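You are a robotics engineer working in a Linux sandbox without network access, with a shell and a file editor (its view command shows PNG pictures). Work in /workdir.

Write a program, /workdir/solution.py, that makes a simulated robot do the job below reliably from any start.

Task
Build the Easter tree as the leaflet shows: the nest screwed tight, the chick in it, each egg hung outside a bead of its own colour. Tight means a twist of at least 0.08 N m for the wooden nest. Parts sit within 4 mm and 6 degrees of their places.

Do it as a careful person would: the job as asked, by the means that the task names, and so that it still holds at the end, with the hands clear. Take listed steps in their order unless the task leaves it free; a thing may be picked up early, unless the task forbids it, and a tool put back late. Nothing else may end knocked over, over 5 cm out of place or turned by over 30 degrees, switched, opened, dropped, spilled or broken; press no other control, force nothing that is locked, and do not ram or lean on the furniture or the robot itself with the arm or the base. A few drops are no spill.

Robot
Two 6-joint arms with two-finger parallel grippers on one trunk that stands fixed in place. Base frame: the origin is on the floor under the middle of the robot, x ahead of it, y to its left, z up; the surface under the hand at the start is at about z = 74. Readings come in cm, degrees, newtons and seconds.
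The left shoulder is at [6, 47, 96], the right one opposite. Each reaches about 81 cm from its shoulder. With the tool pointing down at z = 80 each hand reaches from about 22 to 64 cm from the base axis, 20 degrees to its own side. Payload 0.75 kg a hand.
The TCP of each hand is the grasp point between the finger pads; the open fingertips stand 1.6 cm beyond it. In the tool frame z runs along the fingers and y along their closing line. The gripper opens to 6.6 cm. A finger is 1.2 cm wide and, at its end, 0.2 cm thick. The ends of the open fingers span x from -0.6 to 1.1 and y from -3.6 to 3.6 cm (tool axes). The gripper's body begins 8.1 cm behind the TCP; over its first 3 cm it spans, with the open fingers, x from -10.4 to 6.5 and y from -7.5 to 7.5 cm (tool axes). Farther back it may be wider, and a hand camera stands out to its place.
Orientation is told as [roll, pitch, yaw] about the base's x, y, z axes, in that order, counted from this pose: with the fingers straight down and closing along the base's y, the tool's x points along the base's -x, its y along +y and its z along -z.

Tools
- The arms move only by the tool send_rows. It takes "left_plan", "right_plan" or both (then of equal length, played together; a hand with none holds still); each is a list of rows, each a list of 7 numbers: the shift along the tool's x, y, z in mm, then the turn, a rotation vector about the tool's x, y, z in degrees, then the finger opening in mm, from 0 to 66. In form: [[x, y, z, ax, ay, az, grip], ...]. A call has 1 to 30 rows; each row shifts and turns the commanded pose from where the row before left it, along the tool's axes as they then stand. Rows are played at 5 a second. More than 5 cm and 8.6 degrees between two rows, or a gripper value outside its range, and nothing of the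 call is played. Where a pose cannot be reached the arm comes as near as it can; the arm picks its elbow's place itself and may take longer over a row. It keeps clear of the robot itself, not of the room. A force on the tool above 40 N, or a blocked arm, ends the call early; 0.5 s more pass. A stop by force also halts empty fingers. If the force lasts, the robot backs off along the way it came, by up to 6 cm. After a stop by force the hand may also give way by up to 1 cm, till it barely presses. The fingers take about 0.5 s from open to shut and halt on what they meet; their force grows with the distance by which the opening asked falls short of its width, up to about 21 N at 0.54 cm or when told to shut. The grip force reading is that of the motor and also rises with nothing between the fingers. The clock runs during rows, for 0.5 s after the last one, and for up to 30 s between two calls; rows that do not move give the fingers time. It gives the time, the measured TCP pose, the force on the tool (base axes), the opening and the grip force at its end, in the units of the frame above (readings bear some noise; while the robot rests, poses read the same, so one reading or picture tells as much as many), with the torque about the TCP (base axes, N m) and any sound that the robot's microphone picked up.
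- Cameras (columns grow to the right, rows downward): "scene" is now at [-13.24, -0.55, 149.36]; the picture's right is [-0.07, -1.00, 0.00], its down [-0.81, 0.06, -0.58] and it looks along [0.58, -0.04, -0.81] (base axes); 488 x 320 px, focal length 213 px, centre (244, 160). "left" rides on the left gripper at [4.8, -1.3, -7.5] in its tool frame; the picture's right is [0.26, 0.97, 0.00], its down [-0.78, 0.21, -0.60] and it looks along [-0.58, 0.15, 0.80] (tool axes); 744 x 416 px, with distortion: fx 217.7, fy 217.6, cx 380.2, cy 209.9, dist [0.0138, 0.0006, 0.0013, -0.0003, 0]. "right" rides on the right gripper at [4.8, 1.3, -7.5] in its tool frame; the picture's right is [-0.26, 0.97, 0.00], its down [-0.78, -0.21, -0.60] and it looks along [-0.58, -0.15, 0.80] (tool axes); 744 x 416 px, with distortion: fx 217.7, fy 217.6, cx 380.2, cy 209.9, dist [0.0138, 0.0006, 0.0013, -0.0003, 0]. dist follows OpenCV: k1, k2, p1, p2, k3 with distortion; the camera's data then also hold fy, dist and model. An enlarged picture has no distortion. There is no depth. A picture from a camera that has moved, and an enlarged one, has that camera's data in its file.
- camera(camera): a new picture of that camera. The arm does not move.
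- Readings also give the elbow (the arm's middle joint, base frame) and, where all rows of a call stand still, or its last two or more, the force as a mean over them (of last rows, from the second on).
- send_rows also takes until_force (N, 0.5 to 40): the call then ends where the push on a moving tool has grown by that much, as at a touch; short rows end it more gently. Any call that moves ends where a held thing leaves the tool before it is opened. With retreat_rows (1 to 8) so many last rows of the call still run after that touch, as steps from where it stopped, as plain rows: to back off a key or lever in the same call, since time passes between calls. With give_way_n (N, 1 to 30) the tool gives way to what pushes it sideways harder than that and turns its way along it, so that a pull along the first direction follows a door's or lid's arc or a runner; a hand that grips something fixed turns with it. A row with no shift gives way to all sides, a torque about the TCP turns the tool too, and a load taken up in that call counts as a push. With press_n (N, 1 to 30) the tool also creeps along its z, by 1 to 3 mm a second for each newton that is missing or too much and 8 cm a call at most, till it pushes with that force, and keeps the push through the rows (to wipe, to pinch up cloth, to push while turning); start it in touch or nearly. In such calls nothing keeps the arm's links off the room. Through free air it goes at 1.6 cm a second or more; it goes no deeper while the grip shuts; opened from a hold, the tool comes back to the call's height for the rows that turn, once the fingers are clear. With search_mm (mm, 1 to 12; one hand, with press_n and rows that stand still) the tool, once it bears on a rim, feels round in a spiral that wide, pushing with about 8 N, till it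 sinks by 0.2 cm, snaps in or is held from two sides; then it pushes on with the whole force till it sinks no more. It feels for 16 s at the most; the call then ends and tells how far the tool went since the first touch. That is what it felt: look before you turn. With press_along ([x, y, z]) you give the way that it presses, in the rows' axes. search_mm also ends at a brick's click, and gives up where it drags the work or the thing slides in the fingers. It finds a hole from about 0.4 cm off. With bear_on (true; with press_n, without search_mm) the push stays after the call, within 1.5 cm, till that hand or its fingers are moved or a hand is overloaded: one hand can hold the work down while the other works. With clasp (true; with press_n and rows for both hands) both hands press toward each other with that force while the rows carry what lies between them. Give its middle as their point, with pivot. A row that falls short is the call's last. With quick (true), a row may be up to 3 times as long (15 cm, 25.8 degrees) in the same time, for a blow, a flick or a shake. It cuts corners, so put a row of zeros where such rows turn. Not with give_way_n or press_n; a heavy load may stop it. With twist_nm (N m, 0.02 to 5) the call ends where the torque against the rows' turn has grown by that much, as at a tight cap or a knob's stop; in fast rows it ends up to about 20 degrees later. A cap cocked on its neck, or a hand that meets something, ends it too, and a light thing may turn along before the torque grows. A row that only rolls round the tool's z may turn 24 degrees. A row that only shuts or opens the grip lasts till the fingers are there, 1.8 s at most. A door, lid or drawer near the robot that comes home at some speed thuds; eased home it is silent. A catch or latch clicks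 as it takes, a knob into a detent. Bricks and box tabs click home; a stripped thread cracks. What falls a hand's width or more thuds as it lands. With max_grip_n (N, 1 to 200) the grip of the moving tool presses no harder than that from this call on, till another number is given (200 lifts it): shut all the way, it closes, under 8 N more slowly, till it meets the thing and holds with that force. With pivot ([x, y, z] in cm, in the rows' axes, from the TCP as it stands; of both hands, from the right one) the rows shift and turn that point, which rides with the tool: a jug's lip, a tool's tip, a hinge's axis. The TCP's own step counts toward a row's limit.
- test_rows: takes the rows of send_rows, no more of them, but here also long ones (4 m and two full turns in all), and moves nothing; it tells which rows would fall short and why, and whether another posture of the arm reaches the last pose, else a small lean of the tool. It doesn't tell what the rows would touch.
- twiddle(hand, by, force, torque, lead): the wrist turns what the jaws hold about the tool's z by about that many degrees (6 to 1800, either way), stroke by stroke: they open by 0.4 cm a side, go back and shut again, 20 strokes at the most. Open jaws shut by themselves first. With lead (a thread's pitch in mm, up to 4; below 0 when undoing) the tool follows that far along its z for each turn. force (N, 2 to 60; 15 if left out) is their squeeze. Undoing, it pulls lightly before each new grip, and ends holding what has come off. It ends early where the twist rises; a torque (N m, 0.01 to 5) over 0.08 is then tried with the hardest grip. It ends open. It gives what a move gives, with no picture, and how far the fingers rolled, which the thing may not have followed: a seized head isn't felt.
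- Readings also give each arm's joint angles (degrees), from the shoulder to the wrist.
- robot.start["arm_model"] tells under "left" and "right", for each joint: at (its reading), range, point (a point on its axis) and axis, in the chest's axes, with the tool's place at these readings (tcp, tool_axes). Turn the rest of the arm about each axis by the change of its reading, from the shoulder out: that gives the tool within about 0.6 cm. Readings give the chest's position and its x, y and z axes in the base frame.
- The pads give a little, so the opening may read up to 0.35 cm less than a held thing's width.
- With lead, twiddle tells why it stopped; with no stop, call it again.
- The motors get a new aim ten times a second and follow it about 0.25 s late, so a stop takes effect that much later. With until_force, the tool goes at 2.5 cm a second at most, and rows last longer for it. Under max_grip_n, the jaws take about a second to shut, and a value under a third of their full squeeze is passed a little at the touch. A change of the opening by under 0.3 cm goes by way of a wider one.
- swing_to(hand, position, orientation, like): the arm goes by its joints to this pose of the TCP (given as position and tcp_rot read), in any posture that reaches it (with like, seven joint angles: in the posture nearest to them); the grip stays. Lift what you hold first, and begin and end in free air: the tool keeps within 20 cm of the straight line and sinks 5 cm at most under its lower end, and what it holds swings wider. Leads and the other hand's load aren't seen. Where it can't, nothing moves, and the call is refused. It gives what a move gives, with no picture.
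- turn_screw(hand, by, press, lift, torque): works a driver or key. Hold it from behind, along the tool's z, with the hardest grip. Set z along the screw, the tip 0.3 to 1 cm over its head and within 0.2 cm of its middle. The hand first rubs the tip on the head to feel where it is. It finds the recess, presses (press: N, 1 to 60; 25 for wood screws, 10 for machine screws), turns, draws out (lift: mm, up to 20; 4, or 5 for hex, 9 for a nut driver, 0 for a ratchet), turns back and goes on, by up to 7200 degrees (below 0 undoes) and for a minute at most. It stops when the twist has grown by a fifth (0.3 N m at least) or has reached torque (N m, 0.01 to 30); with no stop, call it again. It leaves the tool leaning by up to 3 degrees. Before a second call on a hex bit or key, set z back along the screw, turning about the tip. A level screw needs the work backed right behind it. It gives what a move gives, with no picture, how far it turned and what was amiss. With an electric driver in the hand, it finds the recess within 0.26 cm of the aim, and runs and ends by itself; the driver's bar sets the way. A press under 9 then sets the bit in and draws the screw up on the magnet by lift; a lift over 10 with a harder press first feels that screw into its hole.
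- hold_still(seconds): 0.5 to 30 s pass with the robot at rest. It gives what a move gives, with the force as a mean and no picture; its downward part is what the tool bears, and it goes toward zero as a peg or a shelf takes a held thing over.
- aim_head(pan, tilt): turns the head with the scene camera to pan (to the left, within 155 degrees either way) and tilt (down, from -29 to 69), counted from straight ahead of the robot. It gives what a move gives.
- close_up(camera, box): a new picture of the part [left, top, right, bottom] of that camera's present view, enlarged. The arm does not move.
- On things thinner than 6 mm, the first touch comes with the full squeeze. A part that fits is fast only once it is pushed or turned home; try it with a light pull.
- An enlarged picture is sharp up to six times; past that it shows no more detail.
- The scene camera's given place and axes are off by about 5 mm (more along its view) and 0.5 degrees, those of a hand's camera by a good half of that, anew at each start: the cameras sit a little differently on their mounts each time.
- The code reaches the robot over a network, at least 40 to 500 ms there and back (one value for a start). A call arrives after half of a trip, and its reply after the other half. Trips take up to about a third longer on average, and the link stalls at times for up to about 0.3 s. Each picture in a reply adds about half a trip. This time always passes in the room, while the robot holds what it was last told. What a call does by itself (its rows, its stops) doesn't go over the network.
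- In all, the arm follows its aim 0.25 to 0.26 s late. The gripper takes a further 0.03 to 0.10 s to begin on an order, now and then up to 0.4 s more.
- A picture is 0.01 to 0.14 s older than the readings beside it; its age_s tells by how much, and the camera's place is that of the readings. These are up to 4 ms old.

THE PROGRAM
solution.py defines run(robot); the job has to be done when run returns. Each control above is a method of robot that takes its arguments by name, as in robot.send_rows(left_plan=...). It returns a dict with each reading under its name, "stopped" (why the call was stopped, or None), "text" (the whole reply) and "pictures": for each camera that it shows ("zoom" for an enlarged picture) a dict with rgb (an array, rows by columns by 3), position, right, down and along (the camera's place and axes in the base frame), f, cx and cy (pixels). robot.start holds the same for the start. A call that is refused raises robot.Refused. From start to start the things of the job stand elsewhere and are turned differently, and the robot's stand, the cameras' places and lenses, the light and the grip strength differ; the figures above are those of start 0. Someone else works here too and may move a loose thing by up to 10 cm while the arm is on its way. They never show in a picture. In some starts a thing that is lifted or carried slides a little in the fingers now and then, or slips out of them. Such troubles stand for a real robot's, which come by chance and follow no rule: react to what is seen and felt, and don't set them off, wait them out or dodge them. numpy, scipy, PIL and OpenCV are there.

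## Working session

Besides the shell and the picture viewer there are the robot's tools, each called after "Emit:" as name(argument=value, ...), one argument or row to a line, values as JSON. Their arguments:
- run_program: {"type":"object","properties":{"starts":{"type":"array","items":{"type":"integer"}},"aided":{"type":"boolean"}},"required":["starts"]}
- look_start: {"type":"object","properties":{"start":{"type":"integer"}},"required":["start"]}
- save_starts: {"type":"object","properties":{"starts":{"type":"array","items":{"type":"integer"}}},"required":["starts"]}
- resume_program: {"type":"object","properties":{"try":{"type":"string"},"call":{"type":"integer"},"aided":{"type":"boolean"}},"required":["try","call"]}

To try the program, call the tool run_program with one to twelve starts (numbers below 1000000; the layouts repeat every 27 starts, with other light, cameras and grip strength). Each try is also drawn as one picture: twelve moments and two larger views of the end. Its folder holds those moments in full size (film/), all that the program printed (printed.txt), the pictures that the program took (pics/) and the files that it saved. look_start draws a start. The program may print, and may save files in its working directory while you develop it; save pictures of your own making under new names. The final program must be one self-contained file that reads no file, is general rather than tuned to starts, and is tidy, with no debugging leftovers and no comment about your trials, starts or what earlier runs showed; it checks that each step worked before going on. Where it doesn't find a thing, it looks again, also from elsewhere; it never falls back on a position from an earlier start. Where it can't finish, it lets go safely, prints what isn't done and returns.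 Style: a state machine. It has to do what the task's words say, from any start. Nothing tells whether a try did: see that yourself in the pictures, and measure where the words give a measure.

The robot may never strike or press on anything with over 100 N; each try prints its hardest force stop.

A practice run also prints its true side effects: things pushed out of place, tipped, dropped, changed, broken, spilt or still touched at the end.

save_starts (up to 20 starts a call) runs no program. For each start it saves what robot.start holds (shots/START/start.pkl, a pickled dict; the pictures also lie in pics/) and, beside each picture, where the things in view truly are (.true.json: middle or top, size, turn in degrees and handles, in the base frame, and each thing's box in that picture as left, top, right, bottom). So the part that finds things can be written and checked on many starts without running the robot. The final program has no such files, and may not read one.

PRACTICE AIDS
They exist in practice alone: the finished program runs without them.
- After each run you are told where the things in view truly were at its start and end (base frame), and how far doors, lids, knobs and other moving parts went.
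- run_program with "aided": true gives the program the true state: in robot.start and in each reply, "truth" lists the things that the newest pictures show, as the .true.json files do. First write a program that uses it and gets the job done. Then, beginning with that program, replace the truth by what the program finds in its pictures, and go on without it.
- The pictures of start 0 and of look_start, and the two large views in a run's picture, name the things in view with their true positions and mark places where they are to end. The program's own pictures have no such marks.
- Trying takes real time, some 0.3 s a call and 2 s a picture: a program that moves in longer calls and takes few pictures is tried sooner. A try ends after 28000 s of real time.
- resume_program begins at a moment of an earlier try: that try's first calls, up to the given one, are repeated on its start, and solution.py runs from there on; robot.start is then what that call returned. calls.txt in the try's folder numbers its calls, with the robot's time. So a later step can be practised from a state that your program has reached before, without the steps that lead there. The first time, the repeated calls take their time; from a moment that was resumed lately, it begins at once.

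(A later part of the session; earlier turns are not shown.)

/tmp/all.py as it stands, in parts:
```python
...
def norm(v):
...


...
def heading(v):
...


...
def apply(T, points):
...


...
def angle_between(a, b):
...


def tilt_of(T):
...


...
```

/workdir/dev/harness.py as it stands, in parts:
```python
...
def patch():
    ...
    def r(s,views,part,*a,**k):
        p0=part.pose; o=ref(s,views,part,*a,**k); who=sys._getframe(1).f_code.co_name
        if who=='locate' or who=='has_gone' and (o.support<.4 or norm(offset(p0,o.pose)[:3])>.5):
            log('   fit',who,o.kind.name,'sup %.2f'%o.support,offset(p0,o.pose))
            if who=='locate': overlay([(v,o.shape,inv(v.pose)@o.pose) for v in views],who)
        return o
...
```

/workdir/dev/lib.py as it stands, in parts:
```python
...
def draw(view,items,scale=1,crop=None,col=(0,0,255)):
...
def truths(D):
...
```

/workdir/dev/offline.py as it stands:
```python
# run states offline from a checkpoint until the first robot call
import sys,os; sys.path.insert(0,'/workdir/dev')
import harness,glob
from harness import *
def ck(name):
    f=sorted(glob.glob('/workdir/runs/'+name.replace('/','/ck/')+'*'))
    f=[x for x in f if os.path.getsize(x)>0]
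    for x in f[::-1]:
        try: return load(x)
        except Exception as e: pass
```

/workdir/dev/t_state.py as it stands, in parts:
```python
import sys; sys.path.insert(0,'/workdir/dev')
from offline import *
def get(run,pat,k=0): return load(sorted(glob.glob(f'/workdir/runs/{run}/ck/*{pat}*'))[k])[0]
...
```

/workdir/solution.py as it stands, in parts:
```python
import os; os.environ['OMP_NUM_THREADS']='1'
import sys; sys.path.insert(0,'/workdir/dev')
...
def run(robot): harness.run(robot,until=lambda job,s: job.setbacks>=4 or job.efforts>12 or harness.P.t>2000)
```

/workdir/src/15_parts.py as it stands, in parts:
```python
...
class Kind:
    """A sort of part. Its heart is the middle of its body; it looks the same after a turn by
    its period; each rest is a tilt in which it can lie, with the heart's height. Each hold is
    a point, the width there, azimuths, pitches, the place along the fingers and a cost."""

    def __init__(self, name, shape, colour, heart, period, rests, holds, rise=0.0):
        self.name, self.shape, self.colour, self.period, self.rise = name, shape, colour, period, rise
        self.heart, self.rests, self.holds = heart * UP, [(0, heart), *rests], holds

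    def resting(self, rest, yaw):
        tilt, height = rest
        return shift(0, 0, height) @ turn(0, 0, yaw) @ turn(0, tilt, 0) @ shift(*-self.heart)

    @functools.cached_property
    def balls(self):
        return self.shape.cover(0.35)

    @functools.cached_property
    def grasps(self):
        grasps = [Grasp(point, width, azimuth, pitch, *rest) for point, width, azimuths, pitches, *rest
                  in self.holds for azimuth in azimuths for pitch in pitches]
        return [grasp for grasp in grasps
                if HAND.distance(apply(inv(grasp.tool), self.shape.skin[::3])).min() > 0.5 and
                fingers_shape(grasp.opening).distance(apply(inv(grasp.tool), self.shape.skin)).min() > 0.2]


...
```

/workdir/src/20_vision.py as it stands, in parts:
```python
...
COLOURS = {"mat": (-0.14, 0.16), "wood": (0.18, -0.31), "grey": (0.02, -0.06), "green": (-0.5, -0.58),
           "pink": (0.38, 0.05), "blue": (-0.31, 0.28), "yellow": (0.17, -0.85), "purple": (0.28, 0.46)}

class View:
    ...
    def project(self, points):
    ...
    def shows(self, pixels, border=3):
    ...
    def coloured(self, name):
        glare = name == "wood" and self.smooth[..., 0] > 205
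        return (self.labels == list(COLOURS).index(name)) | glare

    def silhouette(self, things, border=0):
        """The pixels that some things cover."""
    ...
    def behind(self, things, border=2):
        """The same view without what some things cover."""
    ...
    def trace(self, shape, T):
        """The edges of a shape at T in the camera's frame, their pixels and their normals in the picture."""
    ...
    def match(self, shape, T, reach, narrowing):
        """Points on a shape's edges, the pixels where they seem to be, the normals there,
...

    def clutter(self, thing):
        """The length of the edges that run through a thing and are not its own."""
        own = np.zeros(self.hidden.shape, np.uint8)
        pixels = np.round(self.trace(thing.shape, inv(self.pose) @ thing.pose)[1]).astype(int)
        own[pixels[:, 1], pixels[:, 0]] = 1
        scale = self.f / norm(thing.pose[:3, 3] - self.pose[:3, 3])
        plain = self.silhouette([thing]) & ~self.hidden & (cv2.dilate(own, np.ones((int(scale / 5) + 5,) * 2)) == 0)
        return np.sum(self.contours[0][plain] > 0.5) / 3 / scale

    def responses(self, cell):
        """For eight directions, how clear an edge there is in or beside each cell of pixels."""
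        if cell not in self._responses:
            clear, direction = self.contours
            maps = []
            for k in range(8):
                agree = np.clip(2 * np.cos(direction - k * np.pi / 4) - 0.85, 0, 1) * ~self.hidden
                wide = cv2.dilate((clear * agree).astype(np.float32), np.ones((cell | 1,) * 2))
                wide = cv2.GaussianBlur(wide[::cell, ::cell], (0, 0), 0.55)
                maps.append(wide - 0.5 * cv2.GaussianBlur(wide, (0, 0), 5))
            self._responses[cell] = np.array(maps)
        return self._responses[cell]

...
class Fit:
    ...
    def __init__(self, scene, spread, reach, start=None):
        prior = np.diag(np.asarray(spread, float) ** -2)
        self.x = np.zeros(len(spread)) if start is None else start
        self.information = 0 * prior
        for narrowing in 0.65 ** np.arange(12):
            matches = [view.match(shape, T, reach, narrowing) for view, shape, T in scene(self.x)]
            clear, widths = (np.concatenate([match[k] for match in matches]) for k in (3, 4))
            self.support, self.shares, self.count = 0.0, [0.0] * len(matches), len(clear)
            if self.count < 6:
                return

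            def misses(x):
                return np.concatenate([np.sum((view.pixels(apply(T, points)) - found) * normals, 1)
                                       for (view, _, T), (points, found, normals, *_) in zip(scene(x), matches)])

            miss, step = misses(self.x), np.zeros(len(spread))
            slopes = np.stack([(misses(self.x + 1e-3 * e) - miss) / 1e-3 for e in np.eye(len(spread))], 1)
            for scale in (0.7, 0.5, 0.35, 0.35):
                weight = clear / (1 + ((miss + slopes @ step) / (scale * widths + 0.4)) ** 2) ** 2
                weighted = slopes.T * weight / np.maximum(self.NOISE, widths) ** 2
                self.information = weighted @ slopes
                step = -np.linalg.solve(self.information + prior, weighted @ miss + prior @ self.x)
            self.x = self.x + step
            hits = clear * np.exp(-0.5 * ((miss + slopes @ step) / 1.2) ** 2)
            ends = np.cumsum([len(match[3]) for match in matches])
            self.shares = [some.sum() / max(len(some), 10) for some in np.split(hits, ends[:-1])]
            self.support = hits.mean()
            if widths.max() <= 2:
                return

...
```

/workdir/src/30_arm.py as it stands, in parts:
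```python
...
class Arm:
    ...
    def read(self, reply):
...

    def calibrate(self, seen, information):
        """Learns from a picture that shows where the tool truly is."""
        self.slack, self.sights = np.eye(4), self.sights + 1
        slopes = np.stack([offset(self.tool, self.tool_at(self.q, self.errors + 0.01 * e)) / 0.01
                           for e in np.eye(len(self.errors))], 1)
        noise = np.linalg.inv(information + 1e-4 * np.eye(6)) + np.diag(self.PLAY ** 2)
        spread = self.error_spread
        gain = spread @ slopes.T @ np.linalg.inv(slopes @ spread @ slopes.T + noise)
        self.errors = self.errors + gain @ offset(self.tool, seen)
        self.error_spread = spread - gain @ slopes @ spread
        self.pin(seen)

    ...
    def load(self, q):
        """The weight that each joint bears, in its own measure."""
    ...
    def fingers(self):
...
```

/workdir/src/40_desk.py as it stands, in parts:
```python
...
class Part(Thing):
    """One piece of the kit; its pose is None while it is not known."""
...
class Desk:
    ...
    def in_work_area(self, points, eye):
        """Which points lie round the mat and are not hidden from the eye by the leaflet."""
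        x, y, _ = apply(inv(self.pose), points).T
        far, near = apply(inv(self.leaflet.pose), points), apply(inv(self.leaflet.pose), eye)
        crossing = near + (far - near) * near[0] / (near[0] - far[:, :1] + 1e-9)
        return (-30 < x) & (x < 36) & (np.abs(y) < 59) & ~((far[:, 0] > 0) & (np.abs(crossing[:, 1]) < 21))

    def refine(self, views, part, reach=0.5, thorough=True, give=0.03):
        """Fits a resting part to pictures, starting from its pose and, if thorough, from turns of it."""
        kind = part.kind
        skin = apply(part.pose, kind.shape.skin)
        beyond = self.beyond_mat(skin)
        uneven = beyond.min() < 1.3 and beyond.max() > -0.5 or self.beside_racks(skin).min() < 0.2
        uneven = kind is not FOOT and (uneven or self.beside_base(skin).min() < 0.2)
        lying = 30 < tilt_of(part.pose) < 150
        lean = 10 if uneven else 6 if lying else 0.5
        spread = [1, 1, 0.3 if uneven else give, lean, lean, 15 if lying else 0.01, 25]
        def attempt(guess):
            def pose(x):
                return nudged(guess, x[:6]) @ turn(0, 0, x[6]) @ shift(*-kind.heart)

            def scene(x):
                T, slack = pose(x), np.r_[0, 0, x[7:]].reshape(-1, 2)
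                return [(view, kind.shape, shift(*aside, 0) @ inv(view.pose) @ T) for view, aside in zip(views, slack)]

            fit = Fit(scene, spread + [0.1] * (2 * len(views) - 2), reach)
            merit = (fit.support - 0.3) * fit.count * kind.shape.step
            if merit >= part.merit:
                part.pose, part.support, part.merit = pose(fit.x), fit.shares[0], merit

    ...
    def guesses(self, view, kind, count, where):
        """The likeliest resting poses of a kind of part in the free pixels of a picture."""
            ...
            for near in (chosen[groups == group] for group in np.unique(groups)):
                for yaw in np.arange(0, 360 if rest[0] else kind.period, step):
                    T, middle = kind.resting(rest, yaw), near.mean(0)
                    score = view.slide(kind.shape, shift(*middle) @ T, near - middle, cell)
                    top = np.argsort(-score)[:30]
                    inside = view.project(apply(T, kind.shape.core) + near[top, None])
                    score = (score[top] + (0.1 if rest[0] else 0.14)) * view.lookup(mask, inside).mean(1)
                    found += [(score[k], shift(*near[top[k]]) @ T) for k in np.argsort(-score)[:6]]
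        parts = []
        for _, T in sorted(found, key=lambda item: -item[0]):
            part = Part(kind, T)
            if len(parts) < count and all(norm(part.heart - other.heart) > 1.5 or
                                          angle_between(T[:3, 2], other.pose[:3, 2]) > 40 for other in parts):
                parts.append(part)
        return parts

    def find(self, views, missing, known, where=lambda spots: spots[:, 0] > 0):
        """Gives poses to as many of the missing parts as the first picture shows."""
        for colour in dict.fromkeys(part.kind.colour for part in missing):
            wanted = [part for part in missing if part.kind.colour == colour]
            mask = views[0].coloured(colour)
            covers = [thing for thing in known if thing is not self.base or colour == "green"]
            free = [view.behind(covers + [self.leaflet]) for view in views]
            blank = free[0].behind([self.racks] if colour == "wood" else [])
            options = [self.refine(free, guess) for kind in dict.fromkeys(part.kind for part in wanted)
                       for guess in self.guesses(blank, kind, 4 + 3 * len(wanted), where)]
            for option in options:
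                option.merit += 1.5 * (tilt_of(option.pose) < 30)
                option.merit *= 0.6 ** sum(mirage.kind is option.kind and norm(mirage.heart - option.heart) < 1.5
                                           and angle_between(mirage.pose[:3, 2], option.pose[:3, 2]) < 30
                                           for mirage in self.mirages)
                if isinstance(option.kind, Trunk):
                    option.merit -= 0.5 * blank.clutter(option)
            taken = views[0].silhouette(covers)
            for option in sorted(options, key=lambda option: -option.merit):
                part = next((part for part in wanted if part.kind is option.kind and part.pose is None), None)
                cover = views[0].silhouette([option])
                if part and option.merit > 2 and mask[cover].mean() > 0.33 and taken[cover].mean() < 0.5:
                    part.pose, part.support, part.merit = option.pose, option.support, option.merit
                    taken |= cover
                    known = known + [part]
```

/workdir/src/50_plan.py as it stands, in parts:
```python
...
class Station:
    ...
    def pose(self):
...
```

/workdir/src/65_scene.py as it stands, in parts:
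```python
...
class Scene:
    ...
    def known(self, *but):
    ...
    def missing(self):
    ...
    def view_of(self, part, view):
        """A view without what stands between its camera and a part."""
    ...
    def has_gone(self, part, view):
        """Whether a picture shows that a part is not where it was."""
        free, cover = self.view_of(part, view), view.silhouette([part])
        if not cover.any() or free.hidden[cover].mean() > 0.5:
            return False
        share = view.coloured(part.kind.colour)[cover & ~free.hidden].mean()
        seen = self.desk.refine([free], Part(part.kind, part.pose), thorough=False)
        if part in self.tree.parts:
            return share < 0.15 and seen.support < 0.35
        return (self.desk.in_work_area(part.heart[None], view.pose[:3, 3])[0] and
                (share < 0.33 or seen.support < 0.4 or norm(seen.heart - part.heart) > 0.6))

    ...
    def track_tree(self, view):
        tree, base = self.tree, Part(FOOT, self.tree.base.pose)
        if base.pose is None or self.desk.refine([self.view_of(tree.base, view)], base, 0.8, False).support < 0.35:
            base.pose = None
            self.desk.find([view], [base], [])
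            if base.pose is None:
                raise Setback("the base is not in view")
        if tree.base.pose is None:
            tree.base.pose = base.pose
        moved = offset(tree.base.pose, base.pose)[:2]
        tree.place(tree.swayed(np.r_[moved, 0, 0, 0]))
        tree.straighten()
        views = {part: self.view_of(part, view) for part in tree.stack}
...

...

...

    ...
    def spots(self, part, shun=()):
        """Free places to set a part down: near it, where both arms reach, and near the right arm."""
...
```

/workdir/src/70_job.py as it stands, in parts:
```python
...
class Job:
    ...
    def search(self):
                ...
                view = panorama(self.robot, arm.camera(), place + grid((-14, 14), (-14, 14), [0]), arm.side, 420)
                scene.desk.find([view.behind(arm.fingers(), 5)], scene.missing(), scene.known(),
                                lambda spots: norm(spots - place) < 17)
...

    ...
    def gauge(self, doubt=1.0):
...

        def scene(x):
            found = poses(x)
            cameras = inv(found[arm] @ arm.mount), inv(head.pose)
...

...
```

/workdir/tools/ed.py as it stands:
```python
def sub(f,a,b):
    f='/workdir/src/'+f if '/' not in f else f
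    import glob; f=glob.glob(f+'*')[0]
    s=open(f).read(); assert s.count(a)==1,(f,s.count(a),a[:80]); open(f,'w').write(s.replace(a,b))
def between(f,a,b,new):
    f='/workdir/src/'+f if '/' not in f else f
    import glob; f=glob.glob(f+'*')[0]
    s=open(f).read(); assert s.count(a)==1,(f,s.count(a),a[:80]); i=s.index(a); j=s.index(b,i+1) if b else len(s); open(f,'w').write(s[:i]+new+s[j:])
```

```bash
cd /workdir; cat > dev/t_find.py <<'E'
# first surveys of runs vs truth: t_find.py [glob] [colours]
import os; os.environ['OMP_NUM_THREADS']='1'
import sys; sys.path.insert(0,'/workdir/dev')
from t_state import *
from multiprocessing import Pool
cols=sys.argv[2].split(',') if len(sys.argv)>2 else None
def one(run):
    n=int(run.split('start')[-1])%27
    job=get(run.split('/')[-1],'calibrate'); view=load(sorted(glob.glob(run+'/ov/*find.pkl'))[0])[0][0]
    T=truths({'truth':[json.load(open(f))['things'] for f in glob.glob(f'shots/{n}/pics/*.true.json')]})
    S=job.scene
    for p in S.loose:
        if not cols or p.kind.colour in cols: p.pose=None
    M=S.missing(); t=time.process_time(); S.desk.find(view,M,S.known()) if 'views' not in S.desk.find.__code__.co_varnames else S.desk.find([view],M,S.known())
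    out=[]
    for p in M:
        nm=p.kind.name
        if p.pose is None: out.append(nm+' NONE'); continue
        sk=p.shape.skin; c=apply(p.pose,(sk.min(0)+sk.max(0))/2)
        same=[t for t in T if ('egg' if 'egg' in nm else nm) in t['name']]
        d=min([norm(np.subtract(t['centre'],c)) for t in same]+[99]); anyd=min(norm(np.subtract(t['centre'],c)) for t in T)
        full=len(same)>=(8 if 'egg' in nm else LEAFLET_STEPS.count(p.kind))
        if d>1.6 and (full or anyd<3): out.append('%s WRONG %s m%.0f s%.2f'%(nm,c[:2].round(),p.merit,p.support))
        elif p.merit<8 or p.support<.5: out.append('(%s m%.0f s%.2f%s)'%(nm.split()[0],p.merit,p.support,'?'*int(d>1.6)))
    return '%s %.0fs '%(run.split('/')[-1],time.process_time()-t)+'; '.join(out) if out else None
R=sorted(r for g in (sys.argv[1] if len(sys.argv)>1 else '029,03').split(',') for r in glob.glob('runs/'+g+'*'))
with Pool(2) as p:
    for o in p.imap(one,R):
        if o: print(o)
print(len(R),'runs')
E
time python3 dev/t_find.py 029,03 wood,yellow
```

```text
029_start15 22s (chick m6 s0.62)
029_start3 18s (chick m8 s0.66)
029_start6 23s (short m8 s0.57)
029_start9 19s (chick m8 s0.61?)
030_start12 19s (chick m7 s0.56?)
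030_start14 21s (chick m8 s0.59); (short m7 s0.61)
030_start15 22s (chick m7 s0.66)
030_start16 19s (chick m8 s0.62?)
030_start5 19s (chick m6 s0.50?); (studded m7 s0.50)
030_start7 22s (chick m6 s0.50); (long m8 s0.55)
030_start9 19s (chick m8 s0.60?); short trunk piece WRONG [65.  8.] m6 s0.54
031_start18 19s chick NONE
031_start19 18s chick NONE; long trunk piece NONE; short trunk piece WRONG [50. 34.] m11 s0.63
031_start2 17s (chick m7 s0.58?); (long m7 s0.57)
031_start21 17s (chick m8 s0.60?)
031_start22 22s (chick m8 s0.61); (yellow m6 s0.46?)
031_start23 18s (chick m7 s0.60?); (short m7 s0.54)
031_start4 18s (chick m8 s0.59?); long trunk piece WRONG [72.  4.] m8 s0.49
031_start8 18s long trunk piece WRONG [58. 17.] m4 s0.42; short trunk piece WRONG [54. 10.] m7 s0.61
27 runs
real	4m36.708s
user	8m35.316s
sys	0m1.711s
```

```bash
cd /workdir; cat > /tmp/t6.py <<'E'
import sys; sys.path.insert(0,'/workdir/dev')
from t_state import *
ims=[]
K={k.name:k for k in LEAFLET_STEPS}
for run in ('030_start9','031_start4','031_start8','031_start19'):
    n=int(run.split('start')[-1]); job=get(run,'calibrate'); view=load(sorted(glob.glob(f'runs/{run}/ov/*find.pkl'))[0])[0][0]
    T=truths({'truth':[json.load(open(f))['things'] for f in glob.glob(f'shots/{n}/pics/*.true.json')]})
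    D=job.scene.desk; row=[]
    for t in T:
        if 'trunk' in t['name']:
            k=K[t['name']]; c=np.array(t['centre'])
            G=D.guesses(view,k,4,lambda s:norm((s-c)[:,:2])<2); O=[D.refine([view],g) for g in G]
            if O:
                o=max(O,key=lambda o:o.merit); print(run,k.name[:7],c[:2],t['tilt'],'| t%d m%.1f s%.2f cl%.1f'%(tilt_of(o.pose),o.merit,o.support,view.clutter(o)))
            else: print(run,k.name,'no guess')
            row.append(cv2.resize(cv2.getRectSubPix(view.rgb[:,:,::-1].copy(),(120,120),tuple(map(float,view.project(c)))),(240,240),interpolation=cv2.INTER_CUBIC))
    w={'030_start9':(65,8),'031_start4':(72,4),'031_start8':(58,17),'031_start19':(68,-30)}[run]
    row.append(cv2.resize(cv2.getRectSubPix(view.rgb[:,:,::-1].copy(),(120,120),tuple(map(float,view.project(np.r_[w,76])))),(240,240),interpolation=cv2.INTER_CUBIC))
    ims.append(np.hstack(row))
cv2.imwrite('pics/m.png',np.vstack(ims))
E
python3 /tmp/t6.py
```

```text
030_start9 long tr [40.4  7.7] 0 | t0 m22.2 s0.82 cl2.9
030_start9 short t [66.5  9.2] 90 | t88 m12.9 s0.63 cl6.7
030_start9 short t [41.9 13.7] 0 | t0 m19.1 s0.81 cl4.5
030_start9 studded [65.6 14.7] 0 | t0 m10.5 s0.59 cl6.7
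031_start4 long tr [54.5 -3.4] 0 | t0 m14.5 s0.63 cl7.9
031_start4 short t [56.9  3.4] 0 | t1 m12.7 s0.62 cl4.6
031_start4 short t [63.5 12.8] 0 | t0 m10.1 s0.57 cl5.9
031_start4 studded [47.2 -5.3] 0 | t0 m15.1 s0.72 cl2.4
031_start8 long tr [54.4  9.9] 0 | t0 m17.4 s0.70 cl10.1
031_start8 short t [30.6 -6.1] 0 | t0 m18.3 s0.79 cl2.1
031_start8 short t [42.  36.9] 0 | t0 m7.7 s0.50 cl11.9
031_start8 studded [55.1 31.1] 0 | t3 m12.0 s0.63 cl4.0
031_start19 long tr [46.2 31.9] 0 | t0 m17.8 s0.71 cl17.3
031_start19 short t [42.1  6.5] 0 | t0 m17.5 s0.77 cl4.1
031_start19 short t [60.5 34.2] 90 | t91 m12.3 s0.61 cl5.3
031_start19 studded [41.8 20.7] 0 | t0 m12.7 s0.65 cl1.1
```

View /workdir/pics/m.png

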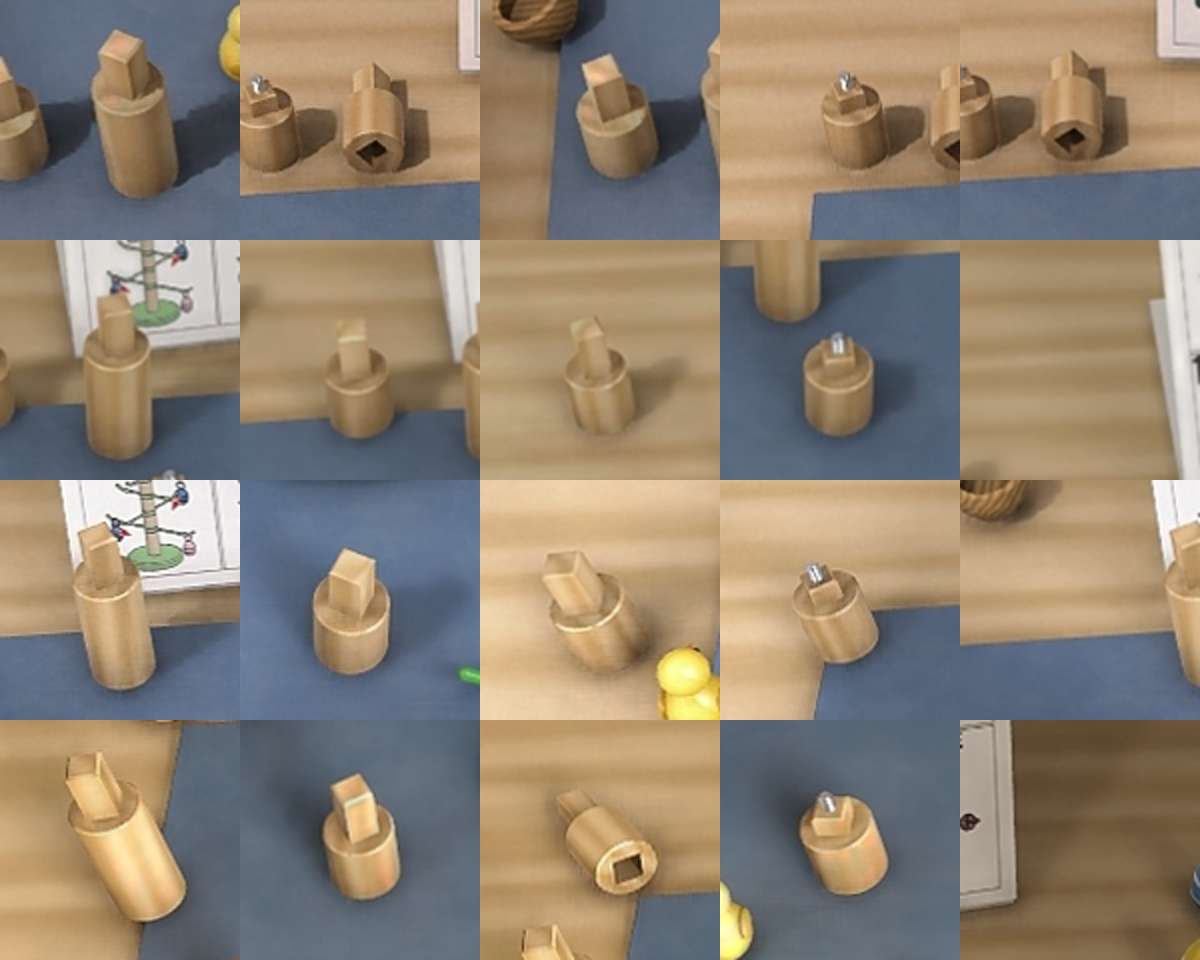

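```bash
cd /workdir; cat > /tmp/e.py <<'E'
import sys; sys.path.insert(0,'tools')
from ed import *
between('20','    def clutter','    def responses','''    def clutter(self, thing):
        """The length of the edges that run through a wooden thing and are neither its own nor its grain."""
        own = np.zeros(self.hidden.shape, np.uint8)
        pixels = np.round(self.trace(thing.shape, inv(self.pose) @ thing.pose)[1]).astype(int)
        own[pixels[:, 1], pixels[:, 0]] = 1
        scale = self.f / norm(thing.pose[:3, 3] - self.pose[:3, 3])
        plain = self.silhouette([thing]) & ~self.hidden & (cv2.dilate(own, np.ones((int(scale / 5) + 5,) * 2)) == 0)
        grain = np.radians(heading(np.subtract(*self.project(apply(thing.pose, [UP, -UP])))))
        clear, direction = (values[plain] for values in self.contours)
        return np.sum((clear > 0.5) & (np.cos(direction - 2 * grain) > -0.8)) / 3 / scale

''')
sub('20','''"yellow": (0.17, -0.85), "purple": (0.28, 0.46)}''','''"yellow": (0.17, -0.85), "purple": (0.28, 0.46),
           "glaring yellow": (0.0, -0.58)}''')
sub('20','''        return (self.labels == list(COLOURS).index(name)) | glare''','''        return np.array([colour.endswith(name) for colour in COLOURS])[self.labels] | glare''')
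sub('40','''        return (-30 < x) & (x < 36)''','''        return (points[:, 0] > PLATFORM.high[0] + 3) & (x < 36)''')
sub('40''','''& (np.abs(y) < 59) & ~((far[:, 0] > 0) & (np.abs(crossing[:, 1]) < 21))''','''& (np.abs(y) < 59) & ~screened''')
sub('40','''        return (points[:, 0] > PL''','''        screened = (far[:, 0] > 0) & (np.abs(crossing[:, 1]) < 22)
        return (points[:, 0] > PL''')
between('40','''        parts = []
        for _, T in sorted(found''',None,'''        parts = []
        for _, T in sorted(found, key=lambda item: -item[0]):
            part = Part(kind, T)
            near = [other for other in parts if norm(part.heart - other.heart) < 4]
            if len(near) < 4 and all(norm(part.heart - other.heart) > 1.5 or
                                     angle_between(T[:3, 2], other.pose[:3, 2]) > 40 for other in near):
                parts.append(part)
                if len(parts) == count:
                    break
        return parts

    def find(self, view, missing, known, where=lambda spots: spots[:, 0] > 0):
        """Gives poses to as many of the missing parts as a picture shows."""
        for colour in dict.fromkeys(part.kind.colour for part in missing):
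            wanted = [part for part in missing if part.kind.colour == colour]
            mask = view.coloured(colour)
            covers = [thing for thing in known if thing is not self.base or colour == "green"]
            free = view.behind(covers)
            blank = free.behind([self.racks] if colour == "wood" else [])
            options = [self.refine(free, guess) for kind in dict.fromkeys(part.kind for part in wanted)
                       for guess in self.guesses(blank, kind, 4 + 4 * len(wanted), where)]
            for option in options:
                option.merit += 1.5 * (tilt_of(option.pose) < 30)
                option.merit *= 0.6 ** sum(mirage.kind is option.kind and norm(mirage.heart - option.heart) < 1.5
                                           and angle_between(mirage.pose[:3, 2], option.pose[:3, 2]) < 30
                                           for mirage in self.mirages)
                if isinstance(option.kind, Trunk) and option.merit > 2:
                    option.merit -= 0.5 * blank.clutter(option) + option.kind.rise / 2 - 1
            taken = view.silhouette(covers)
            for option in sorted(options, key=lambda option: -option.merit):
                part = next((part for part in wanted if part.kind is option.kind and part.pose is None), None)
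                cover = view.silhouette([option])
                if part and option.merit > 2 and mask[cover].mean() > 0.33 and taken[cover].mean() < 0.5:
                    part.pose, part.support, part.merit = option.pose, option.support, option.merit
                    taken |= cover
                    known = known + [part]


''')
# one view only
sub('40','''def refine(self, views, part''','''def refine(self, view, part''')
sub('40','Fits a resting part to pictures,','Fits a resting part to a picture,')
between('40','''            def scene(x):
                T, slack''','''            merit = (fit''','''            fit = Fit(lambda x: [(view, kind.shape, inv(view.pose) @ pose(x))], spread, reach)
''')
sub('40','fit.shares[0], merit','fit.support, merit')
import re
for f in ('src/65_scene.py','src/70_job.py'):
    s=open(f).read()
    s=s.replace('refine([view]','refine(view').replace('refine([free]','refine(free').replace('find([view],','find(view,').replace('refine([self.view_of(tree.base, view)]','refine(self.view_of(tree.base, view)').replace('find([view.behind(arm.fingers(), 5)]','find(view.behind(arm.fingers(), 5)')
    open(f,'w').write(s)
s=open('dev/harness.py').read()
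s=s.replace('for v in views]','for v in [views]]').replace("if who=='locate' or who","if who=='locate' and 'give' not in k or who")
open('dev/harness.py','w').write(s)
E
python3 /tmp/e.py; tools/lint; grep -n "refine(\[\|find(\[" src/*.py; time python3 dev/t_find.py 029,03 wood,yellow
```

```text
029_start15 21s (chick m6 s0.62)
029_start3 17s (chick m8 s0.68)
029_start9 17s (chick m8 s0.61?)
030_start12 17s (chick m7 s0.56?)
030_start14 20s (chick m8 s0.59); studded trunk piece WRONG [81.  3.] m10 s0.58
030_start15 20s (chick m7 s0.66)
030_start5 18s (chick m6 s0.50?); studded trunk piece WRONG [66. 11.] m10 s0.60
030_start7 21s (chick m6 s0.50)
030_start9 18s (chick m8 s0.60?)
031_start2 18s (chick m8 s0.59?); long trunk piece WRONG [73. 15.] m9 s0.54
031_start21 17s (chick m8 s0.60?)
031_start22 21s (chick m8 s0.61); long trunk piece WRONG [60. -4.] m3 s0.54; short trunk piece WRONG [61. 15.] m10 s0.60
031_start23 18s (chick m8 s0.63?); short trunk piece WRONG [ 70. -45.] m9 s0.57
031_start4 19s (chick m8 s0.59?)
031_start8 20s short trunk piece WRONG [73. 18.] m9 s0.53
27 runs
real	4m21.844s
user	8m18.092s
sys	0m1.603s
```

```bash
cd /workdir; cat > /tmp/t6.py <<'E'
import sys; sys.path.insert(0,'/workdir/dev')
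from t_state import *
ims=[]
for run,k,w in (('030_start14',STUDDED_TRUNK,(81,3)),('030_start5',STUDDED_TRUNK,(66,11)),('031_start2',LONG_TRUNK,(73,15)),('031_start23',SHORT_TRUNK,(70,-45)),('031_start8',SHORT_TRUNK,(73,18)),('031_start22',LONG_TRUNK,(60,-4)),('031_start22',SHORT_TRUNK,(61,15)),('031_start22',LONG_TRUNK,(62,15))):
    job=get(run,'calibrate'); view=load(sorted(glob.glob(f'runs/{run}/ov/*find.pkl'))[0])[0][0]
    D=job.scene.desk; c=np.r_[w,76]
    G=D.guesses(view,k,4,lambda s:norm((s-c)[:,:2])<2.5); O=[D.refine(view,g) for g in G]
    o=max(O,key=lambda o:o.merit); print(run,k.name[:7],'| t%d m%.1f s%.2f cl%.1f'%(tilt_of(o.pose),o.merit,o.support,view.clutter(o)),apply(inv(D.leaflet.pose),o.heart))
    ims.append(draw(view,[(o.shape,o.pose)],2,300))
cv2.imwrite('pics/m.png',np.vstack([np.hstack(ims[:4]),np.hstack(ims[4:])]))
E
python3 /tmp/t6.py
```

```text
030_start14 studded | t91 m11.2 s0.57 cl0.3 [11.72 23.18  7.5 ]
030_start5 studded | t92 m11.2 s0.57 cl1.6 [ 0.66 22.82  2.1 ]
031_start2 long tr | t86 m10.8 s0.54 cl0.0 [ 5.87 25.24  4.64]
031_start23 short t | t77 m9.7 s0.54 cl1.0 [  4.   -24.85   3.73]
031_start8 short t | t87 m9.3 s0.53 cl0.0 [11.44 23.65  7.36]
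031_start22 long tr | t85 m13.6 s0.58 cl12.4 [-0.09 17.86  1.81]
031_start22 short t | t90 m11.9 s0.60 cl1.7 [ 2.7  37.89  3.09]
031_start22 long tr | t8 m13.6 s0.61 cl13.7 [ 1.72 37.74  4.4 ]
```

View /workdir/pics/m.png

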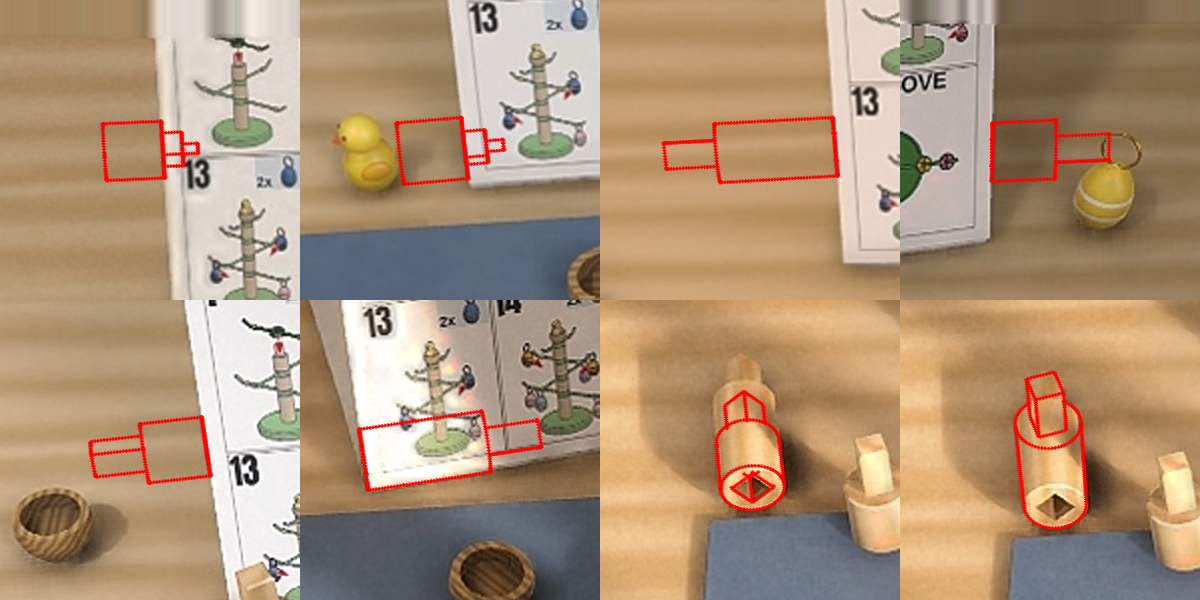

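```bash
cd /workdir; cat > /tmp/e.py <<'E'
import sys; sys.path.insert(0,'tools')
from ed import *
sub('20','''            self.support, self.shares, self.count = 0.0, [0.0] * len(matches), len(clear)
''','''            self.support, self.shares, self.count = 0.0, [0.0] * len(matches), len(clear)
            self.hits, self.points = 0 * clear, np.vstack([match[0] for match in matches])
''')
sub('20','''            hits = clear * np.exp''','''            self.hits = clear * np.exp''')
sub('20','np.split(hits,','np.split(self.hits,')
sub('20','self.support = hits.mean()','self.support = self.hits.mean()')
sub('40','''            merit = (fit.support - 0.3) * fit.count * kind.shape.step
''','''            spots = view.project(apply(pose(fit.x), fit.points)) / view.scale(guess[:3, 3]) / kind.shape.step
            crowding = np.maximum(np.sum(norm(spots[:, None] - spots) < 1.5, 1) / 3, 1)
            merit = 1.4 * kind.shape.step * np.sum((fit.hits - 0.3) / crowding)
''')
sub('40','''            near = [other for other in parts if norm(part.heart - other.heart) < 4]
            if len(near) < 4 and all(''','''            near = [other for other in parts
                    if norm(part.heart - other.heart) < 4 and abs(tilt_of(T) - tilt_of(other.pose)) < 30]
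            if len(near) < 3 and all(''')
sub('40','''            options = [self.refine(free, guess) for kind in dict.fromkeys(part.kind for part in wanted)
                       for guess in self.guesses(blank, kind, 4 + 4 * len(wanted), where)]
''','''            kinds = dict.fromkeys(part.kind for part in wanted)
            options = [self.refine(free, guess) for kind in kinds
                       for guess in self.guesses(blank, kind, 4 + 4 * len(wanted), where)]
            options += [self.refine(free, Part(kind, option.pose)) for option in options for kind in kinds
                        if option.merit > 7 and kind.resembles(option.kind)]
''')
sub('40',' + option.kind.rise / 2 - 1','')
sub('15','''    @functools.cached_property
    def balls''','''    def resembles(self, other):
        return other is not self and other.colour == self.colour and type(other) is type(self)

    @functools.cached_property
    def balls''')
E
python3 /tmp/e.py; tools/lint; python3 /tmp/t6.py;  time python3 dev/t_find.py 029,03 wood,yellow
```

```text
030_start14 studded | t91 m4.2 s0.57 cl0.4 [11.72 23.18  7.5 ]
030_start5 studded | t87 m3.1 s0.57 cl2.2 [ 0.61 22.81  2.08]
031_start2 long tr | t86 m2.8 s0.54 cl0.0 [ 5.87 25.24  4.64]
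031_start23 short t | t77 m1.5 s0.54 cl1.0 [  4.   -24.85   3.73]
031_start8 short t | t87 m3.0 s0.53 cl0.0 [11.42 23.65  7.35]
031_start22 long tr | t85 m8.0 s0.58 cl12.4 [-0.09 17.86  1.81]
031_start22 short t | t90 m11.9 s0.60 cl1.7 [ 2.7  37.89  3.09]
031_start22 long tr | t80 m13.6 s0.51 cl10.0 [ 3.68 37.83  3.58]
029_start15 25s (chick m7 s0.58)
030_start5 20s (chick m7 s0.50?); (studded m8 s0.49)
030_start7 23s (chick m6 s0.50)
031_start23 20s (short m8 s0.54)
031_start8 21s (short m4 s0.50)
27 runs
real	5m2.281s
user	9m38.672s
sys	0m1.792s
```

```bash
cd /workdir; awk '$1>=524 && $1<=553' runs/031_start21/log.txt | cut -c1-260; sed -n '531,551p' runs/031_start21/calls.txt | cut -c1-110;  python3 tools/mont.py 1 0.8 runs/031_start21/ov/05{37,41,45,52}_gauge.jpg || ls runs/031_start21/ov/05[345]*jpg
```

```text
524    fit weigh_up sup 0.78 n 93  [ 0.   -0.   -0.02  0.24  0.15 -0.  ]
524 SCREW t=590 cpu=64 
528    fit gauge sup 0.76 n 1220 [0.8 0.8 0.  0.8 0.8 0.8 0.7 0.8 0.  0.  0.8 0.7 0.8 0.7] [ 0.01  0.01  0.09  0.08  0.07 -0.05  0.01  0.   -0.01 -0.1  -0.23  0.   -0.02 -0.    0.04 -0.03  0.12  0.    0.    0.   -0.02  0.    0.2   0.01 -0.01  0.1   0.01  0.01 
531    fit gauge sup 0.77 n 1183 [0.8 0.9 0.1 0.8 0.8 0.9 0.6 0.8 0.9 0.3 0.8 0.7 0.8 0.6] [ 0.03  0.01  0.01  0.01  0.01 -0.02 -0.01 -0.    0.01  0.03 -0.1  -0.   -0.01  0.01 -0.02  0.01  0.02  0.    0.    0.   -0.   -0.    0.01 -0.   -0.01 -0.2  -0.    0.   
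537    fit gauge sup 0.77 n 1215 [0.8 0.9 0.3 0.8 0.8 0.8 0.6 0.8 0.9 0.1 0.8 0.7 0.8 0.6] [-0.   -0.03  0.02 -0.03 -0.   -0.03 -0.01 -0.    0.01  0.05 -0.04  0.   -0.01 -0.   -0.01  0.33  0.07  0.01  0.    0.    0.    0.01  0.01 -0.    0.01  0.02  0.    0.   
537    attempt [ 0.05  0.08  0.88 -0.02 -0.6  -0.11]
540    fit gauge sup 0.75 n 1187 [0.8 0.8 0.3 0.8 0.8 0.8 0.6 0.7 0.9 0.2 0.8 0.7 0.8 0.6] [ 0.03  0.01  0.    0.06 -0.    0.03 -0.    0.    0.    0.05 -0.18 -0.    0.02  0.    0.02 -0.28 -0.05  0.    0.    0.    0.01 -0.01 -0.03 -0.01 -0.02 -0.08  0.    0.01 
545    fit gauge sup 0.68 n 1164 [0.2 0.9 0.6 0.8 0.6 0.7 0.6 0.2 0.9 0.  0.8 0.7 0.8 0.7] [-0.   -0.01  0.03 -0.01 -0.01  0.05  0.    0.01 -0.02  0.28 -0.2   0.   -0.   -0.   -0.03 -0.26 -0.09  0.01 -0.   -0.06  0.   -0.01  0.03 -0.   -0.01 -0.09 -0.    0.   
545    attempt [-0.06 -0.04  0.31  0.39  0.47 -0.  ]
545 WIND t=609 cpu=66 
548 REGRIP t=624 cpu=66 
549    < send_rows {'max_grip_n': 200} None heard: thud
552    fit gauge sup 0.55 n 1257 [0.1 0.8 0.2 0.8 0.5 0.8 0.3 0.2 0.8 0.1 0.8 0.3 0.8 0.4] [-0.01  0.02 -0.01 -0.   -0.    0.11  0.07  0.01 -0.01  0.04 -0.52 -0.   -0.02 -0.   -1.43  0.29 -0.03 -0.   -0.   -0.   -0.   -0.01 -3.9   0.01  0.02 -1.48 -0.02 -0.03 
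552    regrip [0.03 0.12 0.3  0.04 1.01 1.54] [ 0.38 -0.07  2.03]
531 597.2 s close_up
532 598.8 s send_rows
533 599.8 s send_rows
534 600.8 s send_rows
535 602.4 s send_rows
536 602.5 s close_up
537 602.6 s close_up
538 604.2 s send_rows
539 604.3 s close_up
540 604.5 s close_up
541 606.0 s send_rows
542 607.2 s send_rows
543 608.8 s send_rows
544 608.9 s close_up
545 609.0 s close_up
546 610.8 s send_rows
547 619.3 s send_rows
548 624.1 s send_rows
549 625.1 s send_rows
550 629.1 s send_rows
551 629.2 s close_up
runs/031_start21/ov/0531_gauge.jpg
runs/031_start21/ov/0537_gauge.jpg
runs/031_start21/ov/0540_gauge.jpg
runs/031_start21/ov/0545_gauge.jpg
runs/031_start21/ov/0552_gauge.jpg[ WARN:0@0.013] global loadsave.cpp:275 findDecoder imread_('runs/031_start21/ov/0541_gauge.jpg'): can't open/read file: check file path/integrity
Traceback (most recent call last):
  File "/workdir/tools/mont.py", line 13, in <module>
    mont(sys.argv[3:],int(sys.argv[1]),float(sys.argv[2]))
    ~~~~^^^^^^^^^^^^^^^^^^^^^^^^^^^^^^^^^^^^^^^^^^^^^^^^^^
  File "/workdir/tools/mont.py", line 4, in mont
    ims=[cv2.resize(i,None,fx=scale,fy=scale,interpolation=cv2.INTER_AREA if scale<1 else cv2.INTER_CUBIC) for i in ims]
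         ~~~~~~~~~~^^^^^^^^^^^^^^^^^^^^^^^^^^^^^^^^^^^^^^^^^^^^^^^^^^^^^^^^^^^^^^^^^^^^^^^^^^^^^^^^^^^^^^^
cv2.error: OpenCV(4.12.0) /io/opencv/modules/imgproc/src/resize.cpp:4208: error: (-215:Assertion failed) !ssize.empty() in function 'resize'
```

```bash
cd /workdir; python3 tools/mont.py 1 0.85 runs/031_start21/ov/05{40,45,52}_gauge.jpg
```

```text
(no output)
```

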